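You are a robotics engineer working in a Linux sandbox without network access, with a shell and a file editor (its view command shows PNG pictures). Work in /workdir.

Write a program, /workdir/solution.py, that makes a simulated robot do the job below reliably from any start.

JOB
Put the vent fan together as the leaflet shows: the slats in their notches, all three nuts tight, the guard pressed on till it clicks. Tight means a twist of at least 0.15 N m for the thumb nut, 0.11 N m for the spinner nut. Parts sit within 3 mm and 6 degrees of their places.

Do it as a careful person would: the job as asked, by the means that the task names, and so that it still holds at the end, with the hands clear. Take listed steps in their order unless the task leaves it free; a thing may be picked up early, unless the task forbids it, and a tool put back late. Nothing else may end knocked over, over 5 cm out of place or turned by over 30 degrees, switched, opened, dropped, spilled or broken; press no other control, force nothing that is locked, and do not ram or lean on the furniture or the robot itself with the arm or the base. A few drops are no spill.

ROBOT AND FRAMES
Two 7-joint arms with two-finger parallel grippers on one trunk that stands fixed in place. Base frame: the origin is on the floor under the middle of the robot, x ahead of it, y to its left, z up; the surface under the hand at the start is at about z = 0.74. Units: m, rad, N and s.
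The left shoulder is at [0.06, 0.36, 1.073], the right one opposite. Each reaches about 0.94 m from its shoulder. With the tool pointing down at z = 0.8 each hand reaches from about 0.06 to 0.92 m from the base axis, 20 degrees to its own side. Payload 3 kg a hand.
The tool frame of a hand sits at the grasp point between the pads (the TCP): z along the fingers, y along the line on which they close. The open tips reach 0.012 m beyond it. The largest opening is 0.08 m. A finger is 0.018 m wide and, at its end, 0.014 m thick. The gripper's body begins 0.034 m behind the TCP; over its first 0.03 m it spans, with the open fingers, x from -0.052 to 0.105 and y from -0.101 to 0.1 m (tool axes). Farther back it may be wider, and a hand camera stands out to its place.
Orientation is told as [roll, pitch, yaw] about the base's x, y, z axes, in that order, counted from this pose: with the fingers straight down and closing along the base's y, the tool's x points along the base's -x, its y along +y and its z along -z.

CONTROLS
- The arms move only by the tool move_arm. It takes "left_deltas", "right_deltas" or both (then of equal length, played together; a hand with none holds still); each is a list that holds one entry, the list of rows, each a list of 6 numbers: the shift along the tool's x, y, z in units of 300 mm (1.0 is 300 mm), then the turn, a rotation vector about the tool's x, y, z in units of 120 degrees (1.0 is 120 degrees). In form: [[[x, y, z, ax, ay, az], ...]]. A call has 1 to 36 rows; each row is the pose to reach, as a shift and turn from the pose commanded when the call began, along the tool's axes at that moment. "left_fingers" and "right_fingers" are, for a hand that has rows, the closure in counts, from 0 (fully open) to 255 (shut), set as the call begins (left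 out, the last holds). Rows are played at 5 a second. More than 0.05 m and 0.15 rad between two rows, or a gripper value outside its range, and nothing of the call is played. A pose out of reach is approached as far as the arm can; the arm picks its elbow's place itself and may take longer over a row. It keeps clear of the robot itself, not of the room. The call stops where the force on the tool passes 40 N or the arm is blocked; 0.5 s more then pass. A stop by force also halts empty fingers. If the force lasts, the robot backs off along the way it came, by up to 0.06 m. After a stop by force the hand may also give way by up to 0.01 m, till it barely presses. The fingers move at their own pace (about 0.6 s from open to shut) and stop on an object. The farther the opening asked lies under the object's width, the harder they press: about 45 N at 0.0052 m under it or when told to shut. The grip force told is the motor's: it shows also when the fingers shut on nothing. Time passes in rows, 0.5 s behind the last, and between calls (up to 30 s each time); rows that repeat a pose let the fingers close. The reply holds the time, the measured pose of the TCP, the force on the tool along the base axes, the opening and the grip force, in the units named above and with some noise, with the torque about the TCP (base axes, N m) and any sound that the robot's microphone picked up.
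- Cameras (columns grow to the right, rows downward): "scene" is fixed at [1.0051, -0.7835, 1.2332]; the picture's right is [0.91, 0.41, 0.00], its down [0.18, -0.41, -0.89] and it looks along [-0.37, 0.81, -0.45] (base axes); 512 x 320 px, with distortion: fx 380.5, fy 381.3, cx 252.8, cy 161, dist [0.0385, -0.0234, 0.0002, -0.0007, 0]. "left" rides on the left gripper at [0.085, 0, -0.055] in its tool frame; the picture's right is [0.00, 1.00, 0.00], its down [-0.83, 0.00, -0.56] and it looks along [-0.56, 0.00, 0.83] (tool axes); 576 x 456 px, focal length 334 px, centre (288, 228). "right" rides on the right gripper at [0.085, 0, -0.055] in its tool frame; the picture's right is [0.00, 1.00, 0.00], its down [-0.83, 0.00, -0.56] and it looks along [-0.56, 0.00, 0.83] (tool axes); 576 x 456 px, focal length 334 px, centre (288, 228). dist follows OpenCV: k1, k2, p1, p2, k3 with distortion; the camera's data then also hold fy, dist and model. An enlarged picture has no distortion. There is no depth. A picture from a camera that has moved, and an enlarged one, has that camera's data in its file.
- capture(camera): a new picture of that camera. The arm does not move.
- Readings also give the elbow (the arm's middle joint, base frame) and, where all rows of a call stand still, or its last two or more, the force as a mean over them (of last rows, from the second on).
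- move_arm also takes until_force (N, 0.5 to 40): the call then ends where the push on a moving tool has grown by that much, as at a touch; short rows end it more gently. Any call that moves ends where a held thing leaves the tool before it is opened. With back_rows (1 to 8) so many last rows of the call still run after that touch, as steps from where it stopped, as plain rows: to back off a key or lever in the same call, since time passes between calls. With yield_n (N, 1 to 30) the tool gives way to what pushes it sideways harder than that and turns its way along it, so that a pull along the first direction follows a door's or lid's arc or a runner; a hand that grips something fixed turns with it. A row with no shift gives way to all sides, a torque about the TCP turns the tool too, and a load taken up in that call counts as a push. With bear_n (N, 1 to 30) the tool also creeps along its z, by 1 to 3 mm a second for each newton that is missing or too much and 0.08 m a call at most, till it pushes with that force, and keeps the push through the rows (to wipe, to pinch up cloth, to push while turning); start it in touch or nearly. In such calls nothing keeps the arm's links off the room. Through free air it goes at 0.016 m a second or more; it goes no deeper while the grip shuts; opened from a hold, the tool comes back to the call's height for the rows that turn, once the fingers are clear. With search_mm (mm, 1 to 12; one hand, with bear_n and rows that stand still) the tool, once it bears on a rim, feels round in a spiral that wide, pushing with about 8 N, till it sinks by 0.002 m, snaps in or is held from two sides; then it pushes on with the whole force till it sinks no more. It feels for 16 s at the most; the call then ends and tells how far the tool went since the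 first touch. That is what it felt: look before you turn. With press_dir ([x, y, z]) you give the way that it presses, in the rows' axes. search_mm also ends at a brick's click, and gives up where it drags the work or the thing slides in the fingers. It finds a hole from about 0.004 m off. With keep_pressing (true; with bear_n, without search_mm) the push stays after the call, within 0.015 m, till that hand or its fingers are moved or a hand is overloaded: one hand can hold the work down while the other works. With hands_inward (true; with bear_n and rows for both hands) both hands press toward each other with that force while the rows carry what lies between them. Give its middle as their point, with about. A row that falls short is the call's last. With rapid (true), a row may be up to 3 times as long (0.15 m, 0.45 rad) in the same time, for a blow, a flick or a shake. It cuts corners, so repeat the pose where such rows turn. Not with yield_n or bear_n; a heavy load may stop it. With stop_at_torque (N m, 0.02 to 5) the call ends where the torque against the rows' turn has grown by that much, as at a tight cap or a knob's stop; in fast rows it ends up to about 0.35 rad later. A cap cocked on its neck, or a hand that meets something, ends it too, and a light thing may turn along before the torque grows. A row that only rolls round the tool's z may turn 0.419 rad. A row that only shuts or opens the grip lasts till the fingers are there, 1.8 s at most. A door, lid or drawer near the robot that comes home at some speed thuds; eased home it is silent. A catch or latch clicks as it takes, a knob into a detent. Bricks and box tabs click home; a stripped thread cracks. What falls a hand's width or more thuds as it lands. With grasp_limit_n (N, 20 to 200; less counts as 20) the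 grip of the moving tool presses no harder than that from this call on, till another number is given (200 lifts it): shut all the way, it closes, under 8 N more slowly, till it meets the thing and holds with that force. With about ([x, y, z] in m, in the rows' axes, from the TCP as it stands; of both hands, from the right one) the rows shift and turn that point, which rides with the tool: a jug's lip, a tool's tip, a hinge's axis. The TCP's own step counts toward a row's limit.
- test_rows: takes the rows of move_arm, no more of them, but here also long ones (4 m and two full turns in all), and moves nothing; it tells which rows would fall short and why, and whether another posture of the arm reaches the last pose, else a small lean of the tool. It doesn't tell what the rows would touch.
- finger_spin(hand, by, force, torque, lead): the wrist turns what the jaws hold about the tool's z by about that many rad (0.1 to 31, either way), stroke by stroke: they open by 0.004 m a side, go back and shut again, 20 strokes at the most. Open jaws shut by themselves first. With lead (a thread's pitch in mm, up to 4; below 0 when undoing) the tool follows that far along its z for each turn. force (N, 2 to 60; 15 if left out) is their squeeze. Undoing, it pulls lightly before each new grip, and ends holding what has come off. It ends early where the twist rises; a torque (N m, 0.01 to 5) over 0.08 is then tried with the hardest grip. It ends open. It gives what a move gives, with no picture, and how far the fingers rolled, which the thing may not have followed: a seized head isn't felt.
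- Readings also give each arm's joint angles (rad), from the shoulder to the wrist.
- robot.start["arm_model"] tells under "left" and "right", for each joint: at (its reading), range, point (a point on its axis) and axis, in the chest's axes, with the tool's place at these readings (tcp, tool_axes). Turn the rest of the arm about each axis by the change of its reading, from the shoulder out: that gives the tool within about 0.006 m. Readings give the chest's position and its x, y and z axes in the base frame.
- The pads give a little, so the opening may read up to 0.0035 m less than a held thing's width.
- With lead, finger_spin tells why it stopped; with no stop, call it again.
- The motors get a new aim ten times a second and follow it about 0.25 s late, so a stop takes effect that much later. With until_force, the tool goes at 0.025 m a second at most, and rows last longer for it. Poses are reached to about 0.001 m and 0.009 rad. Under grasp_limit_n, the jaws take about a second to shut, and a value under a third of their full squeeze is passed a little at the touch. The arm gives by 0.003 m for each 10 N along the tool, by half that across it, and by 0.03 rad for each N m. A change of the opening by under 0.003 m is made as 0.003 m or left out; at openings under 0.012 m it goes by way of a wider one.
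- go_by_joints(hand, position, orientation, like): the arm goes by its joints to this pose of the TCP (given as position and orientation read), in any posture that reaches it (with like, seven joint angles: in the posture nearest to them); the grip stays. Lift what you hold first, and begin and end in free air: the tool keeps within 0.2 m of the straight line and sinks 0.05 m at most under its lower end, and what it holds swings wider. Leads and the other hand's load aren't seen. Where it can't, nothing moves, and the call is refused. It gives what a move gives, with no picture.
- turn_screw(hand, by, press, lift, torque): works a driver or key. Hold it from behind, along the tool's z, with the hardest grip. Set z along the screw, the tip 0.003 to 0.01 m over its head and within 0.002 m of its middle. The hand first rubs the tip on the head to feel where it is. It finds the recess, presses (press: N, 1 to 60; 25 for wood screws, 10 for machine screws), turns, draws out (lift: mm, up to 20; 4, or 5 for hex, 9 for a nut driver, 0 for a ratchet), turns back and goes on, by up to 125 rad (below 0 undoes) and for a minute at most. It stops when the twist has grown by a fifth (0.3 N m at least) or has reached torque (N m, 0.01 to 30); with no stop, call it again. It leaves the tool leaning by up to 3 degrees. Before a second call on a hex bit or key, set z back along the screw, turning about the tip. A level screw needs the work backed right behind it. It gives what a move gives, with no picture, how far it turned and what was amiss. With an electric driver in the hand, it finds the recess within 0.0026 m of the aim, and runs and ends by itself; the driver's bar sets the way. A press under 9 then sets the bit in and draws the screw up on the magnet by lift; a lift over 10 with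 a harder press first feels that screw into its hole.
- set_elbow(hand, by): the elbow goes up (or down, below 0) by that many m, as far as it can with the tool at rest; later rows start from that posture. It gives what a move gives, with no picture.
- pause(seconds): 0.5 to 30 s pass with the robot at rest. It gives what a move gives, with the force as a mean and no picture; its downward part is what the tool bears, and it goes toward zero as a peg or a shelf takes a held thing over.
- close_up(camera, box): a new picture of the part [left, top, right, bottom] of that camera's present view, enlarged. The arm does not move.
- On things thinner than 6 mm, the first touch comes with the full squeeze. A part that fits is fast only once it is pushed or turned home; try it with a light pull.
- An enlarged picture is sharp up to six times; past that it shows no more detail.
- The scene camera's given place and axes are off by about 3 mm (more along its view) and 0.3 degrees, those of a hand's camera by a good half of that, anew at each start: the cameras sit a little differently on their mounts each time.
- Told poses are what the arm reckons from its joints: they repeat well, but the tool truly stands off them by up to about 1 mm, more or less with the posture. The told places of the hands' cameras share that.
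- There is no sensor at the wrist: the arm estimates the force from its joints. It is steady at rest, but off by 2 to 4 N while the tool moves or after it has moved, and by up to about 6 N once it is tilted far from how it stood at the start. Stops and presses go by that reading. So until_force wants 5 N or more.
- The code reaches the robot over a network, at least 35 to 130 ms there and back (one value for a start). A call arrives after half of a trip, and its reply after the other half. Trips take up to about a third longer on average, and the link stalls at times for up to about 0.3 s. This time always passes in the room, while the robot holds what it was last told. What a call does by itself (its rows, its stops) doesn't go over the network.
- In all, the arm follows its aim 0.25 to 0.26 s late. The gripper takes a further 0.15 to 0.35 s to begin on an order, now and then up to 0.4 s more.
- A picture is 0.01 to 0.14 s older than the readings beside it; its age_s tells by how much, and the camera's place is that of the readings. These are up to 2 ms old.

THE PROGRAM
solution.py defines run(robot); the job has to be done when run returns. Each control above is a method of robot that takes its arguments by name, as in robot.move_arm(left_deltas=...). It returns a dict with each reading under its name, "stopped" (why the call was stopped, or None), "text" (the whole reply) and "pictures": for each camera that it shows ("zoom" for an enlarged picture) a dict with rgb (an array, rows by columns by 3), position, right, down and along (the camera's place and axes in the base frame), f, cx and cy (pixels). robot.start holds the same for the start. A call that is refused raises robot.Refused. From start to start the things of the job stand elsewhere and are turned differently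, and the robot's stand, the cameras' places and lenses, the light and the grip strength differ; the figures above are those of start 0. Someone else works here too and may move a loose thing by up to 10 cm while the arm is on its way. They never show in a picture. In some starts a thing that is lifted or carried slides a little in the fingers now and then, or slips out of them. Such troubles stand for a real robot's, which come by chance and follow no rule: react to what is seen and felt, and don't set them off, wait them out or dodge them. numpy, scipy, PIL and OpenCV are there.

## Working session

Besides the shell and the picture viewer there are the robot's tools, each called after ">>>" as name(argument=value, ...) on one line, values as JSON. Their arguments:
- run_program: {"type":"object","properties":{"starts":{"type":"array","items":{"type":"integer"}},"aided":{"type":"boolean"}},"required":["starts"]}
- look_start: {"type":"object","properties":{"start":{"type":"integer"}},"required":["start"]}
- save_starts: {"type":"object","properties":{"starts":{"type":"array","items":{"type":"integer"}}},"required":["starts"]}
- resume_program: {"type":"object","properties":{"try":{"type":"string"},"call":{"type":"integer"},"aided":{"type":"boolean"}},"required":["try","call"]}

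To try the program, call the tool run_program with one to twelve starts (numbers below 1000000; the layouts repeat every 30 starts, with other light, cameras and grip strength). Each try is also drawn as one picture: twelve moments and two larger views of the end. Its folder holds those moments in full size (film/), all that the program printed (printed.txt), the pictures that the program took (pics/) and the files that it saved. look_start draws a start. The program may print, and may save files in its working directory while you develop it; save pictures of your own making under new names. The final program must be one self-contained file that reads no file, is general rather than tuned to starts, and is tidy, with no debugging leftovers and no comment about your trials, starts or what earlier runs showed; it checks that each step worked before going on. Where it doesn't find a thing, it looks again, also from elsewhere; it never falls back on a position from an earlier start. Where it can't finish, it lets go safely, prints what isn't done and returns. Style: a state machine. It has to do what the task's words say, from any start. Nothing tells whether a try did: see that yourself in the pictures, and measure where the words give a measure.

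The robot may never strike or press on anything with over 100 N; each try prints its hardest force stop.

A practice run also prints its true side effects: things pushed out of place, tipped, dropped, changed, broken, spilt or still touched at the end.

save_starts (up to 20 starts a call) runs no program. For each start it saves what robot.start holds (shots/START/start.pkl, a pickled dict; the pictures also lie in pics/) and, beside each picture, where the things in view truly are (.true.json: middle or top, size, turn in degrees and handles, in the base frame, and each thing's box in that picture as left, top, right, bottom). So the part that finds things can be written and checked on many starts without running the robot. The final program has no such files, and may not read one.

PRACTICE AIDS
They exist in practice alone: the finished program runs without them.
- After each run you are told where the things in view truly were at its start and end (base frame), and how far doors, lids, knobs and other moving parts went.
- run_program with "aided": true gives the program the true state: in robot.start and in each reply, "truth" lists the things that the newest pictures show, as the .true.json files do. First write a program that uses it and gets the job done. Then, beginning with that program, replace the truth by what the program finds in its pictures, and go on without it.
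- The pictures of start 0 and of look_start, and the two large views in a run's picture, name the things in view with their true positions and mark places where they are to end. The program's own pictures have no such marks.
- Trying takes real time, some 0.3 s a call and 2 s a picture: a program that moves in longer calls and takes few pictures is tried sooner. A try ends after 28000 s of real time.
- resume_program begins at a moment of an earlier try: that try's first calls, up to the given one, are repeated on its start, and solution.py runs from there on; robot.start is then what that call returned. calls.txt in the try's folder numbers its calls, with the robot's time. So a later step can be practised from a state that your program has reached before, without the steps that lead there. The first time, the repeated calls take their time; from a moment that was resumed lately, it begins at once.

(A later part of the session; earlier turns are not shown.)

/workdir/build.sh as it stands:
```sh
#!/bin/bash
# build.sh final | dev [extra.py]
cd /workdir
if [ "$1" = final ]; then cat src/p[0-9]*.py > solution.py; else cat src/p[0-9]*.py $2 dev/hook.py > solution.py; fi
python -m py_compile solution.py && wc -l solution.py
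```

```bash
cd /workdir && cat src/p6_job.py
```

```text
# ---------------------------------------------------------------- the job

STEPS = ("survey", "slats", "housing", "thumb_nut", "wheel", "spinner", "guard", "finish")
FRAME_YAW = -45 * DEG
PITCH, THREAD = 1 * MM, 6 * MM
PROBE = 8 * DEG
PATIENCE = 8


@dataclass(frozen=True)
class Screwing:
    """How a kind of nut is done up."""
    part: Part
    stroke: float   # the turn of one grip
    twist: float    # N m that count as tight
    press: float    # how far the hand bears down in the last strokes, so that the table holds the fan


THUMB_SCREWING = Screwing(NUT_PART, 60 * DEG, 0.15, 0)
SPINNER_SCREWING = Screwing(SPINNER_PART, 180 * DEG, 0.11, 4 * MM)


class Job(Bench):
    """The leaflet's steps as states. Each looks, acts, and names the state that follows."""

    def __init__(self, robot):
        super().__init__(robot)
        self.tight_nuts, self.cracked = 0, False
        self.step = "survey"    # the step to go back to after a setback

    # ---- finding the way about

    def survey(self):
        """Calibrates the cameras; finds trays, leaflet and frame, and a spot to work on."""
        tries = self.misses["survey"]
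        self.misses["survey"] += 1
        for arm in self.arms.values():
            x, y, z = arm.pose[:3, 3]
            arm.go(upright(x, np.clip(y, -0.42, 0.42), max(z, 1.04)), opening=WIDEST)
        for arm in self.arms.values():
            arm.go(upright(0.46 + 0.05 * (0, -1, 1)[tries % 3], arm.sign * (0.22 + 0.03 * (tries % 2)), 1.05))
        views = []
        for side, arm in self.arms.items():
            mount, support = find_mount(arm.look())
            if support < 0.85:
                raise Setback(f"the {side} fingers aren't seen clearly")
            arm.mount = mount
            views.append(arm.look())
            self.trays[side] = find_tray(views[-1])
            if self.trays[side] is None:
                raise Setback(f"the {side} tray is not in sight")
        leaflet = find_leaflet(views, min(tray[:, 0].min() for tray in self.trays.values()))
        low, high = self.trays["right"][:, 1].max(), self.trays["left"][:, 1].min()
        frames = [pair for view in views for pair in find(FRAME, view, (0.65, (low + high) / 2), 0.24, TABLE)]
        if leaflet is None or not frames:
            raise Setback("the leaflet or the frame is not in sight")
        self.leaflet, self.work = leaflet, max(frames, key=lambda pair: pair[1])[0]
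        x, y, _ = carry(leaflet, (0.133, (low + high) / 2, 0))
        self.spot = upright(x, y, TABLE, FRAME_YAW)
        return "slats"

    def on_spot(self):
        return apart(self.work, self.spot) < 10 * MM and abs(wrap(yaw_of(self.work) - yaw_of(self.spot))) < 6 * DEG

    def slide(self, arm, grips, width, gape):
        """Slides the work to its spot and turns it there, by the grip that leaves most room."""
        self.misses["slide"] += 1
        if self.misses["slide"] > 2 * PATIENCE:
            raise Setback("the work doesn't stay on its spot")
        start, turn = self.work, wrap(yaw_of(self.spot) - yaw_of(self.work))
        shift = np.r_[self.spot[:2, 3] - start[:2, 3], 0]
        way = [pose_of(shift * share) @ start for share in np.linspace(0, 1, int(np.linalg.norm(shift) / 0.012) + 2)]
        options = []
        for angle in (turn, turn - np.sign(turn) * 2 * np.pi, turn / 2, turn / 4):
            turning = [way[-1] @ upright(0, 0, 0, a) for a in np.linspace(0, angle, int(abs(angle) / 0.1) + 2)]
            for grip in grips:
                hands = [pose @ grip for pose in way + turning]
                merit = min(self.room(arm, hand) for hand in hands) - 4 * MM * abs(wrap(turn - angle)) - MM * abs(angle)
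                options.append((merit + 0.3 * MM * np.cos(arm.wrist(hands[len(hands) // 2])), grip, hands))
        _, grip, hands = max(options, key=lambda option: option[0])
        arm.travel(raised(hands[0], 0.06), gape * MM)
        pose, support = fit(self.shape, start, [arm.look()], lying(self.shape, 1 * MM))
        if support < 0.5 or apart(pose, start) > 4 * MM:
            raise Setback("the work isn't where it was")
        arm.go(raised(pose @ grip, 0.055))
        if arm.lower(pose @ grip) > 3 * MM:
            raise Setback("the fingers met something at the work")
        arm.fingers(0)
        if abs(arm.opening / MM - width) > 3.5:
            raise Setback("the fingers missed the work")
        try:
            arm.follow([at_height(hand, arm.aim[2, 3]) for hand in hands])
        finally:
            self.work = at_height(levelled(arm.pose @ inverse(grip)), start[2, 3])
        arm.fingers(gape * MM)

    def slide_frame(self):
        bars = ((69.3, 0, np.pi / 2), (-10, 68, 0), (-10, -68, 0))
        grips = [upright(x * MM, y * MM, 21 * MM, yaw + half) for x, y, yaw in bars for half in (0, np.pi)]
        self.slide(self.use("left"), grips, 22, 34)

    def slide_case(self):
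        height = (HOUSING_SEAT + HOUSING_PART.hold) * MM
        grips = [upright(0, 0, height, yaw) for yaw in np.arange(0, 2 * np.pi, np.pi / 12)]
        self.slide(self.use("right"), grips, HOUSING_PART.width, HOUSING_PART.gape)

    # ---- slats and housing

    def notch(self, x):
        """The pose of a slat in the notches at x."""
        return self.work @ upright(x * MM, 0, SLAT_SEAT * MM, -np.pi / 2)

    def sits(self, view, shape, seat, others=()):
        pose, support = fit(shape, seat, [view], lying(shape), 2 * MM, others)
        return support > 0.8 and apart(pose, seat) < 2.5 * MM

    def slats(self):
        """Lays the next slat, from the label's side on."""
        view = self.locate(self.use("left"))
        if not self.on_spot():
            self.slide_frame()
            return "slats"
        empty = [x for x in NOTCHES if not self.sits(view, SLAT, self.notch(x), [(FRAME, self.work)])]
        if not empty:
            return "housing"
        arm = self.fetch(SLAT_PART, [self.notch(empty[0])], [self.notch(x) for x in NOTCHES if x not in empty])
        self.bring(arm, raised(self.notch(empty[0]), 18 * MM))
        self.work = self.confirm(FRAME, self.work, [self.inspect(arm)])
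        self.set_down(arm, self.notch(empty[0]), 14 * MM, 7.5 * MM)
        self.release(arm, 13)
        if not self.sits(self.locate(arm), SLAT, self.notch(empty[0]), [(FRAME, self.work)]):
            self.stray = SLAT_PART, self.notch(empty[0])
            raise Setback("the slat doesn't lie in its notches")
        return "slats"

    def housing(self):
        """Sets the housing over the studs."""
        self.locate(self.use("right"))
        if not self.on_spot():
            return "slats"
        goals = [self.work @ upright(0, 0, HOUSING_SEAT * MM, half) for half in (0, np.pi)]
        arm = self.fetch(HOUSING_PART, goals)
        goal = max(goals, key=lambda goal: self.room(arm, self.hand_for(goal)) + MM * np.cos(arm.wrist(self.hand_for(goal))))
        self.bring(arm, raised(goal, 20 * MM))
        self.inspect(arm)
        self.set_down(arm, goal, 17 * MM, 3 * MM)
        self.release(arm, HOUSING_PART.gape)
        view = self.overlook(arm, goal[:2, 3], 0.98)
        frame, support = fit(CASE, self.work, [view], lying(CASE, 1 * MM))
        if support < 0.6 or not self.sits(view, HOUSING, frame @ inverse(self.work) @ goal):
            self.stray = HOUSING_PART, goal
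            raise Setback("the housing doesn't sit on the frame")
        self.shape = CASE
        return "thumb_nut"

    # ---- nuts

    def height_on_thread(self, view, shape, seat):
        """How far above its seat a nut stands on a thread; None if there is none."""
        spread = (0.4 * MM, 0.4 * MM, 3 * MM, 1e-6, 1e-6, 1e-6)
        pose, support = max((fit(shape, raised(seat, share * THREAD), [view], spread) for share in (0, 0.5, 1)),
                            key=lambda pair: pair[1])
        if support > 0.6 and apart(pose, seat) < 2.5 * MM and view.painted(shape, pose) > 0.4:
            return pose[2, 3] - seat[2, 3]
        return None

    def regrip(self, screwing, seat, height, yaw):
        """Grips a nut that stands on its thread."""
        arm, part = self.right, screwing.part
        hand = upright(*seat[:2, 3], seat[2, 3] + height + part.hold * MM, yaw)
        arm.travel(raised(hand, 25 * MM), part.gape * MM)
        self.descend(arm, part, hand)
        arm.fingers(0)

    def stroke(self, screwing, angle, press=0.0):
        """Turns the gripped nut, lets go and grips anew; gives the twist that the nut bore at the end."""
        arm, part = self.right, screwing.part
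        if not part.fills(arm):
            raise Setback(f"the fingers have lost the {part.name}")
        arm.roll(-angle, PITCH * angle / (2 * np.pi), press)
        bearing = arm.reading("ft_torque")[2]
        arm.fingers(31 * MM)
        twist = bearing - arm.reading("ft_torque")[2]
        arm.roll(angle, -press)
        arm.fingers(0)
        return twist

    def screw(self, screwing, height):
        """Runs the gripped nut down by about this height, then goes on in short strokes till it bears its twist."""
        turn = 2 * np.pi * height / PITCH - 60 * DEG
        while turn > PROBE:
            self.stroke(screwing, min(turn, screwing.stroke))
            turn -= screwing.stroke
        enough, tight = 1.4 * screwing.twist, 0
        for angle in [PROBE] * 14 + [60 * DEG, PROBE, PROBE] * 18:
            twist = self.stroke(screwing, angle, screwing.press)
            tight = tight + 1 if twist > enough else 0
            if tight == 2:
                return self.clear_hands()
        raise Setback(f"the {screwing.part.name} doesn't come tight")

    def stud(self, sign=-1):
        """The seat of the nut on the right-hand stud (or on the left-hand one)."""
        studs = [self.work @ upright(side * STUD * MM, -side * STUD * MM, NUT_SEAT * MM) for side in (-1, 1)]
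        return max(studs, key=lambda stud: sign * stud[1, 3])

    def facing(self):
        """The yaw at which a hand on the right-hand stud faces the tube."""
        x, y = self.work[:2, 3] - self.stud()[:2, 3]
        return np.arctan2(y, x)

    def block(self):
        """Sets the left fingers either side of the frame's left corner, so that the frame cannot turn."""
        hand = shifted(upright(*self.work[:2, 3], self.work[2, 3] + 19 * MM, self.facing() + np.pi), x=-112 * MM)
        self.left.travel(shifted(hand, x=-20 * MM, z=40 * MM), 27 * MM)
        self.left.go(raised(hand, 22 * MM))
        if self.left.lower(hand) > 3 * MM:
            raise Setback("the left fingers met something at the frame's corner")

    def thumb_nut(self):
        """Turns a stud to the right-hand side, sets a thumb nut on it and does that up."""
        arm = self.use("right")
        view = self.locate(arm)
        if not self.on_spot():
            self.slide_case()
            return "thumb_nut"
        yaws = [self.facing() + side * THUMB_SCREWING.stroke / 2 for side in (-1, 1)]
        height = self.height_on_thread(view, NUT, self.stud())
        if height is None:
            self.fetch(NUT_PART, built_in=[self.stud(1)])
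            views = []
            for yaw in yaws:
                self.bring(arm, self.turned_for(raised(self.stud(), 20 * MM), yaw))
                views.append(self.inspect(arm))
            self.work = self.confirm(CASE, self.work, views)
            stud, _ = self.measure(BARE_STUD, self.stud(), views, (1 * MM, 1 * MM, 1e-6, 1e-6, 1e-6, 1e-6))
            self.set_down(arm, self.turned_for(raised(stud, THREAD), yaws[1]), 8 * MM, 2 * MM)
            self.load, height = None, THREAD
        else:
            self.regrip(THUMB_SCREWING, self.stud(), height, yaws[1])
            height -= 1.5 * MM
        self.block()
        self.screw(THUMB_SCREWING, height)
        height = self.height_on_thread(self.locate(self.use("right")), NUT, self.stud())
        if height is None or height > 2.5 * MM:
            raise Setback("the thumb nut isn't down")
        self.tight_nuts += 1
        if self.tight_nuts == 2:
            return "wheel"
        self.spot = self.spot @ upright(0, 0, 0, np.pi)
        return "thumb_nut"

    # ---- what goes on the shaft and the tube

    def on_axis(self, height):
        return raised(self.work, height * MM)

    def over_tube(self, part, yaw, others=()):
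        """Fetches a part and holds it over the shaft; gives its pose there at the height of the frame's underside."""
        arm = self.fetch(part)
        self.bring(arm, self.turned_for(at_height(self.work, OVER_TUBE), yaw))
        view = self.inspect(arm)
        if part is GUARD_PART:
            return self.turned_for(self.confirm(CASE, self.work, [view]), yaw)
        housing = self.confirm(HOUSING, self.on_axis(HOUSING_SEAT), [view], others)
        return self.turned_for(raised(housing, -HOUSING_SEAT * MM), yaw)

    def wheel(self):
        """Slips the fan wheel onto the shaft."""
        arm = self.use("left")
        if self.sits(self.locate(arm), WHEEL, self.on_axis(WHEEL_SEAT), [(CASE, self.work)]):
            return "spinner"
        self.set_down(arm, raised(self.over_tube(WHEEL_PART, 0), WHEEL_SEAT * MM), 36 * MM, 2.5 * MM)
        self.release(arm, 38)
        return "wheel"

    def spinner(self):
        """Sets the spinner nut on the shaft and does it up."""
        arm, yaw = self.use("right"), 170 * DEG
        height = self.height_on_thread(self.locate(arm), SPINNER, self.on_axis(SPINNER_SEAT))
        if height is None:
            axis = self.over_tube(SPINNER_PART, yaw, [(WHEEL, self.on_axis(WHEEL_SEAT))])
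            self.set_down(arm, raised(axis, SPINNER_SEAT * MM + THREAD), 8 * MM, 2 * MM)
            self.load, height = None, THREAD
        else:
            self.regrip(SPINNER_SCREWING, self.on_axis(SPINNER_SEAT), height, yaw)
            height -= 1.5 * MM
        self.screw(SPINNER_SCREWING, height)
        height = self.height_on_thread(self.locate(arm), SPINNER, self.on_axis(SPINNER_SEAT))
        if height is None or height > 2.5 * MM:
            raise Setback("the spinner nut isn't down")
        return "guard"

    def guard(self):
        """Sets the guard on the tube and presses till it clicks."""
        arm = self.use("left")
        self.locate(arm)
        seat = raised(self.over_tube(GUARD_PART, 0), GUARD_SEAT * MM)
        self.cracked |= self.link.heard("crack")
        self.link.sounds.clear()
        self.set_down(arm, seat, 14 * MM, 4 * MM)
        for _ in range(3):
            arm.send(np.zeros((15, 6)), bear_n=30)
            for _ in range(6):
                if arm.reading("ft_force")[2] > 6:
                    arm.rise(0.3 * MM * arm.reading("ft_force")[2])
            arm.aim, arm.trust = arm.pose, 1
            if self.link.heard("snap", "click"):
                self.release(arm, GUARD_PART.gape)
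                self.shape = FAN
                return "finish"
        raise Setback("the guard doesn't click")

    def finish(self):
        """Checks that the guard sits, and takes the hands away."""
        self.locate(self.use("left"))
        self.park(self.left)
        print("Not done: a thread has cracked." if self.cracked else "Done.")

    # ---- after a setback

    def recover(self):
        """Lays a held part back, notes a lost one, and lifts the hands."""
        if self.load:
            part, arm = self.load.part, self.arms[self.load.part.side]
            arm.fingers(0)
            if part.fills(arm):
                self.put_back(arm)
            else:
                self.stray, self.load = (part, arm.pose), None
        self.clear_hands()
        return "retrieve" if self.stray else self.step

    def retrieve(self):
        """Looks for a part that has gone astray, and brings it back to its tray."""
        part, place = self.stray
        arm, tray, work = self.use(part.side), self.trays[part.side].mean(0), self.work[:2, 3]
        floors = TABLE + MM * np.array([2, 14, 26, 40] + [56, 70, 84] * (self.shape is CASE))
        for centre in (place[:2, 3], (tray + work) / 2, tray, work):
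            views = [self.overlook(arm, centre + (0, side * 0.04), 0.98) for side in (-1, 1)]
            for pose, _ in find_askew(part.shape, views, centre, 0.12, floors):
                if all(apart(pose, fellow) > 6 * MM for fellow in self.fellows):
                    self.stray = part, pose
                    grip = self.choose_grip(arm, part, pose)
                    self.seize(arm, part, self.approach(arm, part, pose, grip, ASKEW, views), grip, 3 * MM)
                    arm.rise(20 * MM)
                    return "recover"
        self.stray = None
        return self.step

    def give_up(self):
        print("Not done:", ", ".join(STEPS[STEPS.index(self.step):]))
        for wind_up in (self.recover, self.clear_hands):
            with suppress(Setback):
                wind_up()


def run(robot):
    job, state, setbacks = Job(robot), STEPS[0], Counter()
    while state:
        if state in STEPS:
            job.step = state
        try:
            state = getattr(job, state)()
        except Setback as setback:
            print(f"{state}: {setback}")
            setbacks[job.step] += 1
            state = "recover" if setbacks[job.step] <= PATIENCE else "give_up"
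```

```bash
cd /workdir && cp -r src src_v3 && ./build.sh dev && cat dev/dig.py dev/lib.py dev/s4.py dev/cut.sh && nproc && free -g
```

```text
1445 solution.py
import sys,re,glob,itertools
for d in sorted(glob.glob(f'/workdir/runs/{sys.argv[1]}_start*'),key=lambda s:int(s.split('start')[-1])):
    if len(sys.argv)>2 and d.split('start')[-1] not in sys.argv[2:]: continue
    L=open(d+'/log.txt').read().split('\n'); out=[]; last={}; call=''
    names={'slat':'louvre slat','housing':'motor housing'}
    for i,l in enumerate(L):
        if l.startswith('#'): call=l.split()[0]
        if l.startswith('DROPPED'):
            m=re.match(r'DROPPED (.*) (\d+) (\d+)',l); nm=names.get(m[1],m[1])
            hand=[x for x in L[:i] if x.startswith('#') and ' p=' in x][-1]; p=[float(x)/1000 for x in re.search(r'p=\[([^]]*)\]',hand)[1].split(',')]
            c=[x for x in L[max(0,i-14):i] if 'TRUTH' in x and nm in x]
            c=[x for x in c if sum((a-float(b))**2 for a,b in zip(p[:2],re.search(r'\[([^]]*)\]',x)[1].split(',')))<0.09**2]
            out.append(f'\n  {call} DROP {m[1]} {m[2]}/{m[3]} '+(re.sub(r'.*TRUTH [a-z ]*','',c[-1]).replace('0.','.') if c else '?'))
        elif l.startswith('>>>') and not l.endswith(': drop'):
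            t=l[4:].replace('the fingers ','').replace(' the ',' ').replace('retrieve:','R:').replace('something at ','')
            t=re.sub(r'stopped in row \d+ \(\w+ hand\): ','',t); out.append(t[:64].split(';')[0])
        elif 'Traceback' in l: out.append('CRASH')
    print(d.split('/')[-1],' | '.join(f'{k}'+(f' x{n}' if (n:=len(list(g)))>1 else '') for k,g in itertools.groupby(out))[:int(1500)])
import sys,glob,pickle,json,os
for _f in sorted(glob.glob('/workdir/src/p[123]*.py')): exec(compile(open(_f).read(),_f,'exec'))
sys.path.insert(0,'/workdir/dev'); import tk
def loadv(path,h,mount=None):
    p=pickle.load(open(path,'rb'))
    if 'last' in p: place,op=p['last'][h+'_position'],p['last'][h+'_opening']
    else:
        told=np.c_[p['right'],p['down'],p['along']]; place=p['position']-told@MOUNT[:3,:3].T@MOUNT[:3,3]; op=0.08
    return View(p,place,op,MOUNT if mount is None else mount)
def overlay(v,items,k=2,crop=True,others=()):
    im=cv2.resize(v.rgb,None,fx=k,fy=k,interpolation=cv2.INTER_CUBIC); allp=[]
    for shape,pose in items:
        e=v.edges(shape,pose,0.4*MM,others)
        if e is None: continue
        px=(v.project(e['points'])[0]+0.5)*k-0.5; allp.append(px)
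        ok=e['found']&(np.abs(e['offset'])<np.maximum(0.35*MM*e['scale'],0.8))
        for q,o in zip(px,ok): cv2.circle(im,(int(q[0]*16),int(q[1]*16)),14,(0,255,0) if o else (255,0,0),-1,cv2.LINE_AA,4)
    if crop and allp:
        a=np.vstack(allp);lo=np.maximum(a.min(0)-25,0).astype(int);hi=(a.max(0)+25).astype(int); im=im[lo[1]:hi[1],lo[0]:hi[0]]
    return im
def sheet(ims,f,cols=3,w=520,h=None):
    h=h or int(w*0.8); out=[]
    for i in ims:
        s=min(w/i.shape[1],h/i.shape[0]); out.append(cv2.resize(i,None,fx=s,fy=s,interpolation=cv2.INTER_AREA if s<1 else cv2.INTER_CUBIC))
    tk.save(out,f,cols)
def show(T): return np.round(np.r_[T[:3,3]*1000,Rotation.from_matrix(T[:3,:3]).as_euler('xyz',degrees=True)],2)
def bundle(items,views,mount=None,free=(2e-3,2e-3,1e-6,4e-3,4e-3,4e-3),spread=(.01,.01,.003,1e-6,1e-6,.1)):
    """items: [shape,pose]; one camera mount for all views"""
    mount=MOUNT.copy() if mount is None else mount.copy(); m0=mount.copy(); n=len(items); p0=[it[1].copy() for it in items]
    for span in np.r_[np.geomspace(4*MM,.4*MM,10),[.4*MM]*4]:
        H=np.diag(1/np.square(np.r_[free,np.tile(spread,n)]))
        err=[np.r_[a[:3,3]-b[:3,3],Rotation.from_matrix(a[:3,:3]@b[:3,:3].T).as_rotvec()] for a,b in [(m0,mount)]+[(a,it[1]) for a,it in zip(p0,items)]]
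        g=H@np.concatenate(err); res=[]
        for v in views:
            v.camera=v.hand@mount
            for i,(sh,T) in enumerate(items):
                e=v.edges(sh,T,span)
                if e is None: continue
                J=np.zeros((len(e['offset']),6+6*n))
                J[:,6+6*i:12+6*i]=np.c_[e['gain'],np.cross(e['points']-T[:3,3],e['gain'])]
                J[:,:3]=-e['gain']@v.hand[:3,:3]; J[:,3:6]=-np.cross(e['points']-v.camera[:3,3],e['gain'])@v.hand[:3,:3]
                H=H+J.T@(J*e['weight'][:,None]); g=g+J.T@(e['weight']*e['offset']); res.append(np.sqrt(np.average(e['offset']**2,weights=e['weight']+1e-9)))
        d=np.linalg.solve(H,g)
        mount=pose_of(mount[:3,3]+d[:3],spin(d[3:6])@mount[:3,:3])
        for i,it in enumerate(items):
            s=d[6+6*i:12+6*i]; it[1]=pose_of(it[1][:3,3]+s[:3],spin(s[3:])@it[1][:3,:3])
    for v in views: v.camera=v.hand@mount
    return mount,res
def dmount(m): return np.round(np.r_[(m[:3,3]-MOUNT[:3,3])*1e3,Rotation.from_matrix(m[:3,:3]@MOUNT[:3,:3].T).as_rotvec()*1e3],2)
def groupfix(shape,obs,span=1*MM,others=()):
    """per edge group: least-squares shift (lateral, z) in mm over (view,pose) pairs"""
    out={}
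    for v,T in obs:
        e=v.edges(shape,T,span,others)
        if e is None: continue
        t=shape.tangents[e['keep']]; lat=np.cross(t,[0,0,1.]); up=np.cross(lat,t); gl=e['gain']@T[:3,:3]*MM
        for g,a,b,o,w,f in zip(shape.groups[e['keep']],(gl*lat).sum(1),(gl*up).sum(1),e['offset'],e['weight'],e['found']): out.setdefault(g,[]).append((a,b,o,w,f))
    for g in sorted(out):
        a=np.array(out[g]);J=a[:,:2];w=a[:,3]
        d=np.linalg.solve(J.T@(J*w[:,None])+np.eye(2)*.5,J.T@(w*a[:,2])); l=(J[:,0]*w)@a[:,2]/((J[:,0]**2)@w+1e-9)
        P=shape.points[shape.groups==g]*1e3; t=shape.tangents[shape.groups==g][0]
        print(f'g{g} p0={np.round(P[0],1)} out={np.round(np.cross(t,[0,0,1]))} n={len(a)} found={a[:,4].mean():.2f} w={w.mean():.2f} lat,z={np.round(d,2)} latonly={l:.2f}')
np.set_printoptions(suppress=True,linewidth=200)
def calib(v):
    f=v.fingers; r=find_mount(v); v.fingers=f; return r
def startmount(s,h):
    st=pickle.load(open(f'/workdir/shots/{s}/start.pkl','rb')); return calib(View(st['pictures'][h],st[h+'_position'],.08,MOUNT))[0]
FLAT=(.01,.01,.001,1e-6,1e-6,.1); ROUND=(.01,.01,.001,1e-6,1e-6,1e-6)
from PIL import Image
def runview(run,i):
    """view number i (1-based) of a run folder"""
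    d=glob.glob(f'/workdir/runs/{run}')[0]; meta,place,op,mount=pickle.load(open(d+'/views.pkl','rb'))[i-1]
    for f in sorted(glob.glob(d+'/pics/*.json')):
        if f.endswith('true.json'): continue
        j=json.load(open(f))
        if np.allclose(j['position'],meta['position'],atol=1e-6) and abs(j['f']-meta['f'])<1e-6 and j.get('age_s')==meta.get('age_s',j.get('age_s')):
            v=View({**meta,'rgb':np.array(Image.open(f[:-4]+'png').convert('RGB'))},place,op,mount); v.index=i; return v
exec(open('/workdir/dev/lib.py').read())
import re
def logpose(run,what,view,n=0):
    m=re.findall(rf'fit {what} v=\[{view}\] ([-\d. ]+) q',open(f'/workdir/runs/{run}/log.txt').read())[n]; p=[float(x) for x in m.split()]
    return pose_of(np.array(p[:3])*MM,Rotation.from_euler('xyz',p[3:],degrees=True).as_matrix())
if __name__=='__main__':
  ims=[]
  for run,i in (('021_start0',18),('021_start4',12)):
    v=runview(run,i); F=logpose(run,'FRAME',i); S=logpose(run,'SLAT',i)
    ims.append(overlay(v,[(FRAME,F)],k=2,crop=False,others=[(SLAT,S)])[:, 150:1100])
  tk.save(ims,'/workdir/pics/a.png',2)
#!/bin/bash
# cut.sh run first last [pattern]
awk -v a=$2 -v b=$3 '/^#/{n=substr($1,2)+0} n>=a && n<=b' /workdir/runs/$1/log.txt | grep -E "${4:-.}" | sed -E 's/ j=\[[^]]*\] w=[0-9]+//; s/Tz=[-0-9.]+ //; s/ t=[0-9.]+ n=[0-9]+//; s/move_a //; s/stopped in row [0-9]+ \([a-z]+ hand\): //; s/; the commanded.*//; s/\{.until_force.: 7\}/UF/; s/the force on the tool changed by as much as was asked/touch/; s/ +/ /g' | cut -c1-${5:-210}
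2
               total        used        free      shared  buff/cache   available
Mem:               3           0           3           0           0           3
Swap:              0           0           0
```

>>> run_program(starts=[30,31,33,35,36,39,40,41,42,43,44,62], aided=true)

```text
start 30: the program ran to its end; ended at 1020 s after 711 calls; force stops 0; side effects: none; picture: runs/030_start30/film.png
truly, at the start (base frame, m): louvre frame middle [0.644, -0.014, 0.755], turned 90.0 degrees; louvre slat middle [0.711, 0.174, 0.749], turned -178.0 degrees; louvre slat middle [0.71, 0.229, 0.749], turned -178.0 degrees; louvre slat middle [0.708, 0.284, 0.749], turned -178.0 degrees; louvre slat middle [0.707, 0.339, 0.749], turned -178.0 degrees; motor housing middle [0.592, -0.295, 0.78], turned 90.0 degrees; fan wheel middle [0.559, 0.321, 0.755], turned 92.0 degrees; thumb nut middle [0.725, -0.37, 0.752], turned 90.0 degrees; thumb nut middle [0.725, -0.3, 0.752], turned 90.0 degrees; spinner nut middle [0.725, -0.225, 0.753], turned 90.0 degrees; finger guard middle [0.563, 0.193, 0.765], turned 92.0 degrees; slat tray middle [0.641, 0.255, 0.747], turned 92.0 degrees; fan housing tray middle [0.64, -0.295, 0.747], turned 90.0 degrees; fan leaflet middle [0.372, -0.037, 0.873], turned 89.0 degrees
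truly, at the end (base frame, m): louvre frame middle [0.602, -0.029, 0.755], turned -149.0 degrees; louvre slat middle [0.581, 0.006, 0.751], turned -149.0 degrees; louvre slat middle [0.596, -0.017, 0.751], turned -149.0 degrees; louvre slat middle [0.61, -0.042, 0.751], turned -149.0 degrees; motor housing middle [0.603, -0.028, 0.792], turned -150.0 degrees; fan wheel middle [0.603, -0.028, 0.807], turned 122.0 degrees; thumb nut middle [0.58, -0.12, 0.768], turned 91.0 degrees; thumb nut middle [0.625, 0.061, 0.768], turned -96.0 degrees; spinner nut middle [0.603, -0.028, 0.827], turned 155.0 degrees; finger guard middle [0.603, -0.028, 0.835], turned 92.0 degrees; fan housing tray middle [0.64, -0.295, 0.747], turned 90.0 degrees; slat tray middle [0.641, 0.255, 0.747], turned 92.0 degrees
Done.

start 31: the program ran to its end; ended at 1170 s after 805 calls; force stops 0; side effects: none; picture: runs/030_start31/film.png
truly, at the start (base frame, m): louvre frame middle [0.667, 0.037, 0.755], turned 96.0 degrees; louvre slat middle [0.758, 0.202, 0.749], turned 180.0 degrees; louvre slat middle [0.758, 0.257, 0.749], turned 180.0 degrees; louvre slat middle [0.758, 0.312, 0.749], turned 180.0 degrees; louvre slat middle [0.758, 0.367, 0.749], turned 180.0 degrees; motor housing middle [0.642, -0.245, 0.78], turned 90.0 degrees; fan wheel middle [0.61, 0.353, 0.755], turned 90.0 degrees; thumb nut middle [0.775, -0.32, 0.752], turned 90.0 degrees; thumb nut middle [0.775, -0.25, 0.752], turned 90.0 degrees; spinner nut middle [0.775, -0.175, 0.753], turned 90.0 degrees; finger guard middle [0.61, 0.225, 0.765], turned 90.0 degrees; fan housing tray middle [0.69, -0.245, 0.747], turned 90.0 degrees; fan leaflet middle [0.428, 0.026, 0.873], turned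 90.0 degrees; slat tray middle [0.69, 0.285, 0.747], turned 90.0 degrees
truly, at the end (base frame, m): louvre frame middle [0.664, 0.017, 0.755], turned 171.0 degrees; louvre slat middle [0.669, 0.059, 0.751], turned 171.0 degrees; louvre slat middle [0.661, 0.003, 0.751], turned 171.0 degrees; louvre slat middle [0.657, -0.025, 0.751], turned 171.0 degrees; motor housing middle [0.665, 0.017, 0.792], turned 171.0 degrees; fan wheel middle [0.665, 0.017, 0.807], turned 38.0 degrees; thumb nut middle [0.588, -0.038, 0.768], turned 46.0 degrees; thumb nut middle [0.739, 0.073, 0.768], turned -155.0 degrees; spinner nut middle [0.665, 0.017, 0.827], turned 130.0 degrees; finger guard middle [0.665, 0.017, 0.835], turned 93.0 degrees; slat tray middle [0.69, 0.285, 0.747], turned 90.0 degrees; fan housing tray middle [0.69, -0.245, 0.747], turned 90.0 degrees
Done.

start 33: the program ran to its end; ended at 1103 s after 770 calls; force stops 1, the hardest at 40 N; side effects: none; picture: runs/030_start33/film.png
truly, at the start (base frame, m): louvre frame middle [0.536, -0.001, 0.755], turned -5.0 degrees; louvre slat middle [0.664, 0.211, 0.749], turned 178.0 degrees; louvre slat middle [0.666, 0.266, 0.749], turned 178.0 degrees; louvre slat middle [0.667, 0.321, 0.749], turned 178.0 degrees; louvre slat middle [0.669, 0.376, 0.749], turned 178.0 degrees; motor housing middle [0.533, -0.255, 0.78], turned 93.0 degrees; fan wheel middle [0.52, 0.365, 0.755], turned 88.0 degrees; thumb nut middle [0.669, -0.323, 0.752], turned 93.0 degrees; thumb nut middle [0.666, -0.253, 0.752], turned 93.0 degrees; spinner nut middle [0.662, -0.178, 0.753], turned 93.0 degrees; finger guard middle [0.517, 0.237, 0.765], turned 88.0 degrees; fan housing tray middle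 [0.581, -0.253, 0.747], turned 93.0 degrees; slat tray middle [0.598, 0.295, 0.747], turned 88.0 degrees; fan leaflet middle [0.315, 0.056, 0.873], turned 90.0 degrees
truly, at the end (base frame, m): louvre frame middle [0.549, 0.02, 0.755], turned -158.0 degrees; louvre slat middle [0.533, 0.058, 0.751], turned -158.0 degrees; louvre slat middle [0.544, 0.033, 0.751], turned -158.0 degrees; louvre slat middle [0.554, 0.006, 0.751], turned -158.0 degrees; louvre slat middle [0.565, -0.02, 0.751], turned -158.0 degrees; motor housing middle [0.55, 0.02, 0.792], turned -158.0 degrees; fan wheel middle [0.55, 0.02, 0.807], turned 61.0 degrees; thumb nut middle [0.513, -0.066, 0.768], turned 80.0 degrees; thumb nut middle [0.585, 0.106, 0.768], turned -102.0 degrees; spinner nut middle [0.55, 0.02, 0.827], turned 152.0 degrees; finger guard middle [0.55, 0.02, 0.835], turned 88.0 degrees; slat tray middle [0.598, 0.295, 0.747], turned 88.0 degrees; fan housing tray middle [0.581, -0.253, 0.747], turned 93.0 degrees; fan leaflet middle [0.315, 0.056, 0.873], turned 90.0 degrees
Done.

start 35: the program ran to its end; ended at 211 s after 112 calls; force stops 0; side effects: none; picture: runs/030_start35/film.png
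truly, at the start (base frame, m): louvre frame middle [0.646, 0.097, 0.755], turned 94.0 degrees; louvre slat middle [0.733, 0.261, 0.749], turned -176.0 degrees; louvre slat middle [0.729, 0.316, 0.749], turned -176.0 degrees; louvre slat middle [0.725, 0.371, 0.749], turned -176.0 degrees; louvre slat middle [0.721, 0.425, 0.749], turned -176.0 degrees; motor housing middle [0.582, -0.199, 0.78], turned 90.0 degrees; fan wheel middle [0.575, 0.4, 0.755], turned 94.0 degrees; thumb nut middle [0.716, -0.274, 0.752], turned 90.0 degrees; thumb nut middle [0.715, -0.204, 0.752], turned 90.0 degrees; spinner nut middle [0.715, -0.129, 0.753], turned 90.0 degrees; finger guard middle [0.584, 0.273, 0.765], turned 94.0 degrees; fan leaflet middle [0.374, 0.038, 0.873], turned 90.0 degrees; slat tray middle [0.66, 0.338, 0.747], turned 94.0 degrees; fan housing tray middle [0.63, -0.199, 0.747], turned 90.0 degrees
truly, at the end (base frame, m): louvre frame middle [0.602, 0.066, 0.755], turned 45.0 degrees; louvre slat middle [0.678, 0.128, 0.745], turned 134.0 degrees; louvre slat middle [0.729, 0.316, 0.749], turned -176.0 degrees; louvre slat middle [0.725, 0.371, 0.749], turned -176.0 degrees; louvre slat middle [0.721, 0.425, 0.749], turned -176.0 degrees; motor housing middle [0.582, -0.199, 0.78], turned 90.0 degrees; fan wheel middle [0.575, 0.4, 0.755], turned 94.0 degrees; thumb nut middle [0.716, -0.274, 0.752], turned 90.0 degrees; thumb nut middle [0.715, -0.204, 0.752], turned 90.0 degrees; spinner nut middle [0.715, -0.129, 0.753], turned 90.0 degrees; finger guard middle [0.584, 0.273, 0.765], turned 94.0 degrees; fan housing tray middle [0.63, -0.199, 0.747], turned 90.0 degrees; fan leaflet middle [0.374, 0.038, 0.873], turned 90.0 degrees; slat tray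 middle [0.66, 0.338, 0.747], turned 94.0 degrees
Not done: slats, housing, thumb_nut, wheel, spinner, guard, finish

start 36: the program ran to its end; ended at 1074 s after 725 calls; force stops 1, the hardest at 40 N; side effects: none; picture: runs/030_start36/film.png
truly, at the start (base frame, m): louvre frame middle [0.602, -0.059, 0.755], turned 95.0 degrees; louvre slat middle [0.658, 0.102, 0.749], turned 180.0 degrees; louvre slat middle [0.658, 0.157, 0.749], turned 180.0 degrees; louvre slat middle [0.658, 0.212, 0.749], turned 180.0 degrees; louvre slat middle [0.658, 0.267, 0.749], turned 180.0 degrees; motor housing middle [0.536, -0.352, 0.78], turned 89.0 degrees; fan wheel middle [0.51, 0.253, 0.755], turned 90.0 degrees; thumb nut middle [0.667, -0.43, 0.752], turned 89.0 degrees; thumb nut middle [0.669, -0.36, 0.752], turned 89.0 degrees; spinner nut middle [0.671, -0.285, 0.753], turned 89.0 degrees; finger guard middle [0.51, 0.125, 0.765], turned 90.0 degrees; fan leaflet middle [0.316, -0.191, 0.873], turned 88.0 degrees; fan housing tray middle [0.584, -0.353, 0.747], turned 89.0 degrees; slat tray middle [0.59, 0.185, 0.747], turned 90.0 degrees
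truly, at the end (base frame, m): louvre frame middle [0.553, -0.091, 0.755], turned -152.0 degrees; louvre slat middle [0.534, -0.055, 0.751], turned -152.0 degrees; louvre slat middle [0.547, -0.08, 0.751], turned -152.0 degrees; louvre slat middle [0.56, -0.105, 0.751], turned -152.0 degrees; louvre slat middle [0.573, -0.13, 0.751], turned -152.0 degrees; motor housing middle [0.554, -0.091, 0.792], turned -152.0 degrees; fan wheel middle [0.554, -0.091, 0.807], turned 44.0 degrees; thumb nut middle [0.526, -0.18, 0.768], turned 82.0 degrees; thumb nut middle [0.581, -0.002, 0.768], turned -98.0 degrees; spinner nut middle [0.554, -0.091, 0.827], turned 151.0 degrees; finger guard middle [0.554, -0.091, 0.835], turned 90.0 degrees; fan housing tray middle [0.584, -0.353, 0.747], turned 89.0 degrees; fan leaflet middle [0.316, -0.191, 0.873], turned 88.0 degrees; slat tray middle [0.59, 0.185, 0.747], turned 90.0 degrees
Done.

start 39: the program ran to its end; ended at 1004 s after 703 calls; force stops 0; side effects: none; picture: runs/030_start39/film.png
truly, at the start (base frame, m): louvre frame middle [0.593, -0.04, 0.755], turned 68.0 degrees; louvre slat middle [0.72, 0.157, 0.749], turned -176.0 degrees; louvre slat middle [0.717, 0.212, 0.749], turned -176.0 degrees; louvre slat middle [0.713, 0.267, 0.749], turned -176.0 degrees; louvre slat middle [0.709, 0.322, 0.749], turned -176.0 degrees; motor housing middle [0.585, -0.301, 0.78], turned 90.0 degrees; fan wheel middle [0.563, 0.298, 0.755], turned 94.0 degrees; thumb nut middle [0.717, -0.377, 0.752], turned 90.0 degrees; thumb nut middle [0.718, -0.307, 0.752], turned 90.0 degrees; spinner nut middle [0.718, -0.232, 0.753], turned 90.0 degrees; finger guard middle [0.571, 0.171, 0.765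], turned 94.0 degrees; fan housing tray middle [0.633, -0.301, 0.747], turned 90.0 degrees; fan leaflet middle [0.366, -0.061, 0.873], turned 89.0 degrees; slat tray middle [0.647, 0.236, 0.747], turned 94.0 degrees
truly, at the end (base frame, m): louvre frame middle [0.597, -0.042, 0.755], turned -144.0 degrees; louvre slat middle [0.572, -0.009, 0.751], turned -144.0 degrees; louvre slat middle [0.588, -0.032, 0.751], turned -144.0 degrees; louvre slat middle [0.605, -0.054, 0.751], turned -144.0 degrees; louvre slat middle [0.622, -0.077, 0.751], turned -144.0 degrees; motor housing middle [0.597, -0.041, 0.792], turned -144.0 degrees; fan wheel middle [0.597, -0.041, 0.807], turned 86.0 degrees; thumb nut middle [0.582, -0.134, 0.768], turned 91.0 degrees; thumb nut middle [0.611, 0.051, 0.768], turned -90.0 degrees; spinner nut middle [0.597, -0.041, 0.827], turned 164.0 degrees; finger guard middle [0.597, -0.041, 0.835], turned 94.0 degrees; fan housing tray middle [0.633, -0.301, 0.747], turned 90.0 degrees; slat tray middle [0.647, 0.236, 0.747], turned 94.0 degrees; fan leaflet middle [0.366, -0.061, 0.873], turned 89.0 degrees
Done.

start 40: the program ran to its end; ended at 1082 s after 782 calls; force stops 0; side effects: none; picture: runs/030_start40/film.png
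truly, at the start (base frame, m): louvre frame middle [0.76, 0.07, 0.755], turned 90.0 degrees; louvre slat middle [0.809, 0.238, 0.749], turned 175.0 degrees; louvre slat middle [0.814, 0.293, 0.749], turned 175.0 degrees; louvre slat middle [0.818, 0.348, 0.749], turned 175.0 degrees; louvre slat middle [0.823, 0.402, 0.749], turned 175.0 degrees; motor housing middle [0.684, -0.212, 0.78], turned 87.0 degrees; fan wheel middle [0.674, 0.4, 0.755], turned 85.0 degrees; thumb nut middle [0.813, -0.294, 0.752], turned 87.0 degrees; thumb nut middle [0.817, -0.224, 0.752], turned 87.0 degrees; spinner nut middle [0.821, -0.149, 0.753], turned 87.0 degrees; finger guard middle [0.663, 0.273, 0.765], turned 85.0 degrees; fan leaflet middle [0.463, 0.061, 0.873], turned 92.0 degrees; slat tray middle [0.748, 0.326, 0.747], turned 85.0 degrees; fan housing tray middle [0.732, -0.214, 0.747], turned 87.0 degrees
truly, at the end (base frame, m): louvre frame middle [0.701, 0.054, 0.755], turned -153.0 degrees; louvre slat middle [0.681, 0.091, 0.751], turned -153.0 degrees; louvre slat middle [0.694, 0.066, 0.751], turned -153.0 degrees; louvre slat middle [0.707, 0.041, 0.751], turned -153.0 degrees; louvre slat middle [0.72, 0.016, 0.751], turned -153.0 degrees; motor housing middle [0.701, 0.054, 0.792], turned -153.0 degrees; fan wheel middle [0.701, 0.055, 0.807], turned 68.0 degrees; thumb nut middle [0.672, -0.034, 0.768], turned 67.0 degrees; thumb nut middle [0.73, 0.143, 0.768], turned -99.0 degrees; spinner nut middle [0.701, 0.054, 0.827], turned 150.0 degrees; finger guard middle [0.701, 0.054, 0.835], turned 85.0 degrees; slat tray middle [0.748, 0.326, 0.747], turned 85.0 degrees; fan housing tray middle [0.732, -0.214, 0.747], turned 87.0 degrees; fan leaflet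 middle [0.463, 0.061, 0.873], turned 92.0 degrees
Done.

start 41: the program ran to its end; ended at 1119 s after 796 calls; force stops 0; side effects: none; picture: runs/030_start41/film.png
truly, at the start (base frame, m): louvre frame middle [0.691, 0.044, 0.755], turned 95.0 degrees; louvre slat middle [0.764, 0.204, 0.749], turned -178.0 degrees; louvre slat middle [0.763, 0.259, 0.749], turned -178.0 degrees; louvre slat middle [0.761, 0.314, 0.749], turned -178.0 degrees; louvre slat middle [0.759, 0.369, 0.749], turned -178.0 degrees; motor housing middle [0.642, -0.256, 0.78], turned 90.0 degrees; fan wheel middle [0.612, 0.35, 0.755], turned 92.0 degrees; thumb nut middle [0.775, -0.331, 0.752], turned 90.0 degrees; thumb nut middle [0.775, -0.261, 0.752], turned 90.0 degrees; spinner nut middle [0.775, -0.186, 0.753], turned 90.0 degrees; finger guard middle [0.616, 0.222, 0.765], turned 92.0 degrees; slat tray middle [0.694, 0.284, 0.747], turned 92.0 degrees; fan housing tray middle [0.69, -0.256, 0.747], turned 90.0 degrees; fan leaflet middle [0.422, 0.002, 0.873], turned 89.0 degrees
truly, at the end (base frame, m): louvre frame middle [0.652, 0.007, 0.755], turned -135.0 degrees; louvre slat middle [0.622, 0.036, 0.751], turned -135.0 degrees; louvre slat middle [0.641, 0.016, 0.751], turned -135.0 degrees; louvre slat middle [0.662, -0.004, 0.751], turned -135.0 degrees; louvre slat middle [0.682, -0.024, 0.751], turned -135.0 degrees; motor housing middle [0.653, 0.007, 0.792], turned -135.0 degrees; fan wheel middle [0.612, 0.35, 0.755], turned 92.0 degrees; thumb nut middle [0.652, -0.086, 0.768], turned 87.0 degrees; thumb nut middle [0.652, 0.1, 0.768], turned -78.0 degrees; spinner nut middle [0.775, -0.186, 0.753], turned 90.0 degrees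; finger guard middle [0.616, 0.222, 0.765], turned 92.0 degrees; slat tray middle [0.694, 0.284, 0.747], turned 92.0 degrees; fan housing tray middle [0.69, -0.256, 0.747], turned 90.0 degrees; fan leaflet middle [0.422, 0.002, 0.873], turned 89.0 degrees
Not done: thumb_nut, wheel, spinner, guard, finish

start 42: the program ran to its end; ended at 1093 s after 790 calls; force stops 0; side effects: none; picture: runs/030_start42/film.png
truly, at the start (base frame, m): louvre frame middle [0.735, -0.021, 0.755], turned 96.0 degrees; louvre slat middle [0.827, 0.163, 0.749], turned 180.0 degrees; louvre slat middle [0.827, 0.218, 0.749], turned 180.0 degrees; louvre slat middle [0.827, 0.273, 0.749], turned 180.0 degrees; louvre slat middle [0.827, 0.328, 0.749], turned 180.0 degrees; motor housing middle [0.69, -0.297, 0.78], turned 90.0 degrees; fan wheel middle [0.679, 0.315, 0.755], turned 90.0 degrees; thumb nut middle [0.823, -0.372, 0.752], turned 90.0 degrees; thumb nut middle [0.823, -0.302, 0.752], turned 90.0 degrees; spinner nut middle [0.823, -0.227, 0.753], turned 90.0 degrees; finger guard middle [0.679, 0.187, 0.765], turned 90.0 degrees; fan leaflet middle [0.467, -0.058, 0.873], turned 91.0 degrees; fan housing tray middle [0.738, -0.297, 0.747], turned 90.0 degrees; slat tray middle [0.759, 0.246, 0.747], turned 90.0 degrees
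truly, at the end (base frame, m): louvre frame middle [0.704, -0.045, 0.755], turned -148.0 degrees; louvre slat middle [0.682, -0.01, 0.751], turned -148.0 degrees; louvre slat middle [0.697, -0.034, 0.751], turned -148.0 degrees; louvre slat middle [0.712, -0.058, 0.751], turned -148.0 degrees; louvre slat middle [0.727, -0.082, 0.751], turned -148.0 degrees; motor housing middle [0.704, -0.044, 0.792], turned -148.0 degrees; fan wheel middle [0.705, -0.044, 0.807], turned -133.0 degrees; thumb nut middle [0.683, -0.136, 0.768], turned 87.0 degrees; thumb nut middle [0.726, 0.046, 0.768], turned -89.0 degrees; spinner nut middle [0.704, -0.044, 0.827], turned 157.0 degrees; finger guard middle [0.704, -0.044, 0.835], turned 90.0 degrees; fan housing tray middle [0.738, -0.297, 0.747], turned 90.0 degrees; slat tray middle [0.759, 0.246, 0.747], turned 90.0 degrees; fan leaflet middle [0.467, -0.058, 0.873], turned 91.0 degrees
Done.

start 43: the program ran to its end; ended at 1016 s after 728 calls; force stops 0; side effects: none; picture: runs/030_start43/film.png
truly, at the start (base frame, m): louvre frame middle [0.685, -0.075, 0.755], turned 84.0 degrees; louvre slat middle [0.832, 0.174, 0.749], turned -176.0 degrees; louvre slat middle [0.828, 0.229, 0.749], turned -176.0 degrees; louvre slat middle [0.824, 0.283, 0.749], turned -176.0 degrees; louvre slat middle [0.82, 0.338, 0.749], turned -176.0 degrees; motor housing middle [0.679, -0.319, 0.78], turned 91.0 degrees; fan wheel middle [0.674, 0.313, 0.755], turned 94.0 degrees; thumb nut middle [0.814, -0.391, 0.752], turned 91.0 degrees; thumb nut middle [0.812, -0.321, 0.752], turned 91.0 degrees; spinner nut middle [0.811, -0.246, 0.753], turned 91.0 degrees; finger guard middle [0.683, 0.185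, 0.765], turned 94.0 degrees; fan housing tray middle [0.727, -0.317, 0.747], turned 91.0 degrees; slat tray middle [0.758, 0.251, 0.747], turned 94.0 degrees; fan leaflet middle [0.461, -0.022, 0.873], turned 90.0 degrees
truly, at the end (base frame, m): louvre frame middle [0.696, -0.037, 0.755], turned -142.0 degrees; louvre slat middle [0.67, -0.005, 0.751], turned -142.0 degrees; louvre slat middle [0.687, -0.027, 0.751], turned -142.0 degrees; louvre slat middle [0.704, -0.049, 0.751], turned -142.0 degrees; louvre slat middle [0.721, -0.071, 0.751], turned -142.0 degrees; motor housing middle [0.696, -0.037, 0.792], turned -142.0 degrees; fan wheel middle [0.696, -0.036, 0.807], turned 88.0 degrees; thumb nut middle [0.684, -0.13, 0.768], turned 93.0 degrees; thumb nut middle [0.707, 0.056, 0.768], turned -86.0 degrees; spinner nut middle [0.696, -0.037, 0.827], turned 167.0 degrees; finger guard middle [0.696, -0.037, 0.835], turned 94.0 degrees; fan housing tray middle [0.727, -0.317, 0.747], turned 91.0 degrees; slat tray middle [0.758, 0.251, 0.747], turned 94.0 degrees
Done.

start 44: the program ran to its end; ended at 1038 s after 724 calls; force stops 0; side effects: none; picture: runs/030_start44/film.png
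truly, at the start (base frame, m): louvre frame middle [0.6, 0.089, 0.755], turned 90.0 degrees; louvre slat middle [0.659, 0.268, 0.749], turned 179.0 degrees; louvre slat middle [0.66, 0.323, 0.749], turned 179.0 degrees; louvre slat middle [0.661, 0.378, 0.749], turned 179.0 degrees; louvre slat middle [0.663, 0.433, 0.749], turned 179.0 degrees; motor housing middle [0.527, -0.202, 0.78], turned 89.0 degrees; fan wheel middle [0.514, 0.422, 0.755], turned 89.0 degrees; thumb nut middle [0.659, -0.279, 0.752], turned 89.0 degrees; thumb nut middle [0.66, -0.209, 0.752], turned 89.0 degrees; spinner nut middle [0.661, -0.134, 0.753], turned 89.0 degrees; finger guard middle [0.511, 0.294, 0.765], turned 89.0 degrees; fan leaflet middle [0.307, -0.004, 0.873], turned 90.0 degrees; slat tray middle [0.593, 0.352, 0.747], turned 89.0 degrees; fan housing tray middle [0.575, -0.203, 0.747], turned 89.0 degrees
truly, at the end (base frame, m): louvre frame middle [0.54, 0.071, 0.755], turned -162.0 degrees; louvre slat middle [0.527, 0.11, 0.751], turned -162.0 degrees; louvre slat middle [0.536, 0.084, 0.751], turned -162.0 degrees; louvre slat middle [0.545, 0.057, 0.751], turned -162.0 degrees; louvre slat middle [0.553, 0.03, 0.751], turned -162.0 degrees; motor housing middle [0.541, 0.07, 0.792], turned -162.0 degrees; fan wheel middle [0.541, 0.071, 0.807], turned 64.0 degrees; thumb nut middle [0.498, -0.012, 0.768], turned 73.0 degrees; thumb nut middle [0.582, 0.154, 0.768], turned -108.0 degrees; spinner nut middle [0.541, 0.07, 0.827], turned 145.0 degrees; finger guard middle [0.541, 0.07, 0.835], turned 88.0 degrees; slat tray middle [0.593, 0.352, 0.747], turned 89.0 degrees; fan housing tray middle [0.575, -0.203, 0.747], turned 89.0 degrees
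Done.

start 62: the program ran to its end; ended at 1038 s after 730 calls; force stops 0; side effects: none; picture: runs/030_start62/film.png
truly, at the start (base frame, m): louvre frame middle [0.61, 0.02, 0.755], turned 90.0 degrees; louvre slat middle [0.657, 0.194, 0.749], turned 175.0 degrees; louvre slat middle [0.661, 0.249, 0.749], turned 175.0 degrees; louvre slat middle [0.666, 0.304, 0.749], turned 175.0 degrees; louvre slat middle [0.67, 0.359, 0.749], turned 175.0 degrees; motor housing middle [0.542, -0.245, 0.78], turned 90.0 degrees; fan wheel middle [0.522, 0.357, 0.755], turned 85.0 degrees; thumb nut middle [0.675, -0.32, 0.752], turned 90.0 degrees; thumb nut middle [0.675, -0.25, 0.752], turned 90.0 degrees; spinner nut middle [0.675, -0.175, 0.753], turned 90.0 degrees; finger guard middle [0.511, 0.229, 0.765], turned 85.0 degrees; fan leaflet middle [0.309, -0.007, 0.873], turned 90.0 degrees; slat tray middle [0.596, 0.282, 0.747], turned 85.0 degrees; fan housing tray middle [0.59, -0.245, 0.747], turned 90.0 degrees
truly, at the end (base frame, m): louvre frame middle [0.542, 0.012, 0.755], turned -158.0 degrees; louvre slat middle [0.526, 0.05, 0.751], turned -158.0 degrees; louvre slat middle [0.537, 0.024, 0.751], turned -158.0 degrees; louvre slat middle [0.548, -0.002, 0.751], turned -158.0 degrees; louvre slat middle [0.559, -0.028, 0.751], turned -157.0 degrees; motor housing middle [0.544, 0.012, 0.792], turned -158.0 degrees; fan wheel middle [0.543, 0.012, 0.807], turned 64.0 degrees; thumb nut middle [0.507, -0.074, 0.768], turned 77.0 degrees; thumb nut middle [0.578, 0.098, 0.768], turned -103.0 degrees; spinner nut middle [0.544, 0.012, 0.827], turned 149.0 degrees; finger guard middle [0.544, 0.012, 0.835], turned 85.0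 degrees; slat tray middle [0.596, 0.282, 0.747], turned 85.0 degrees; fan housing tray middle [0.59, -0.245, 0.747], turned 90.0 degrees
Done.
```

```bash
cd /workdir && python dev/dig.py 030
```

```text
030_start30 Done.
030_start31 slats: slat has slid in fingers x2 | Done.
030_start33 housing: right arm was stopped: held thing left tool | Done.
030_start35 slats: left arm was stopped: held thing left tool | R: slat has moved | R: missed slat x3 | R: slat has moved x4 | Not done: slats, housing, thumb_nut, wheel, spinner, guard, fini
030_start36 Done.
030_start39 Done.
030_start40 Done.
030_start41 thumb_nut: work isn't where it was | thumb_nut: thumb nut isn't down | thumb_nut: left fingers met frame's corner x7 | Not done: thumb_nut, wheel, spinner, guard, finish
030_start42 thumb_nut: thumb nut has moved | guard: work isn't where it was x2 | Done.
030_start43 Done.
030_start44 Done.
030_start62 slats: slat has moved | Done.
```

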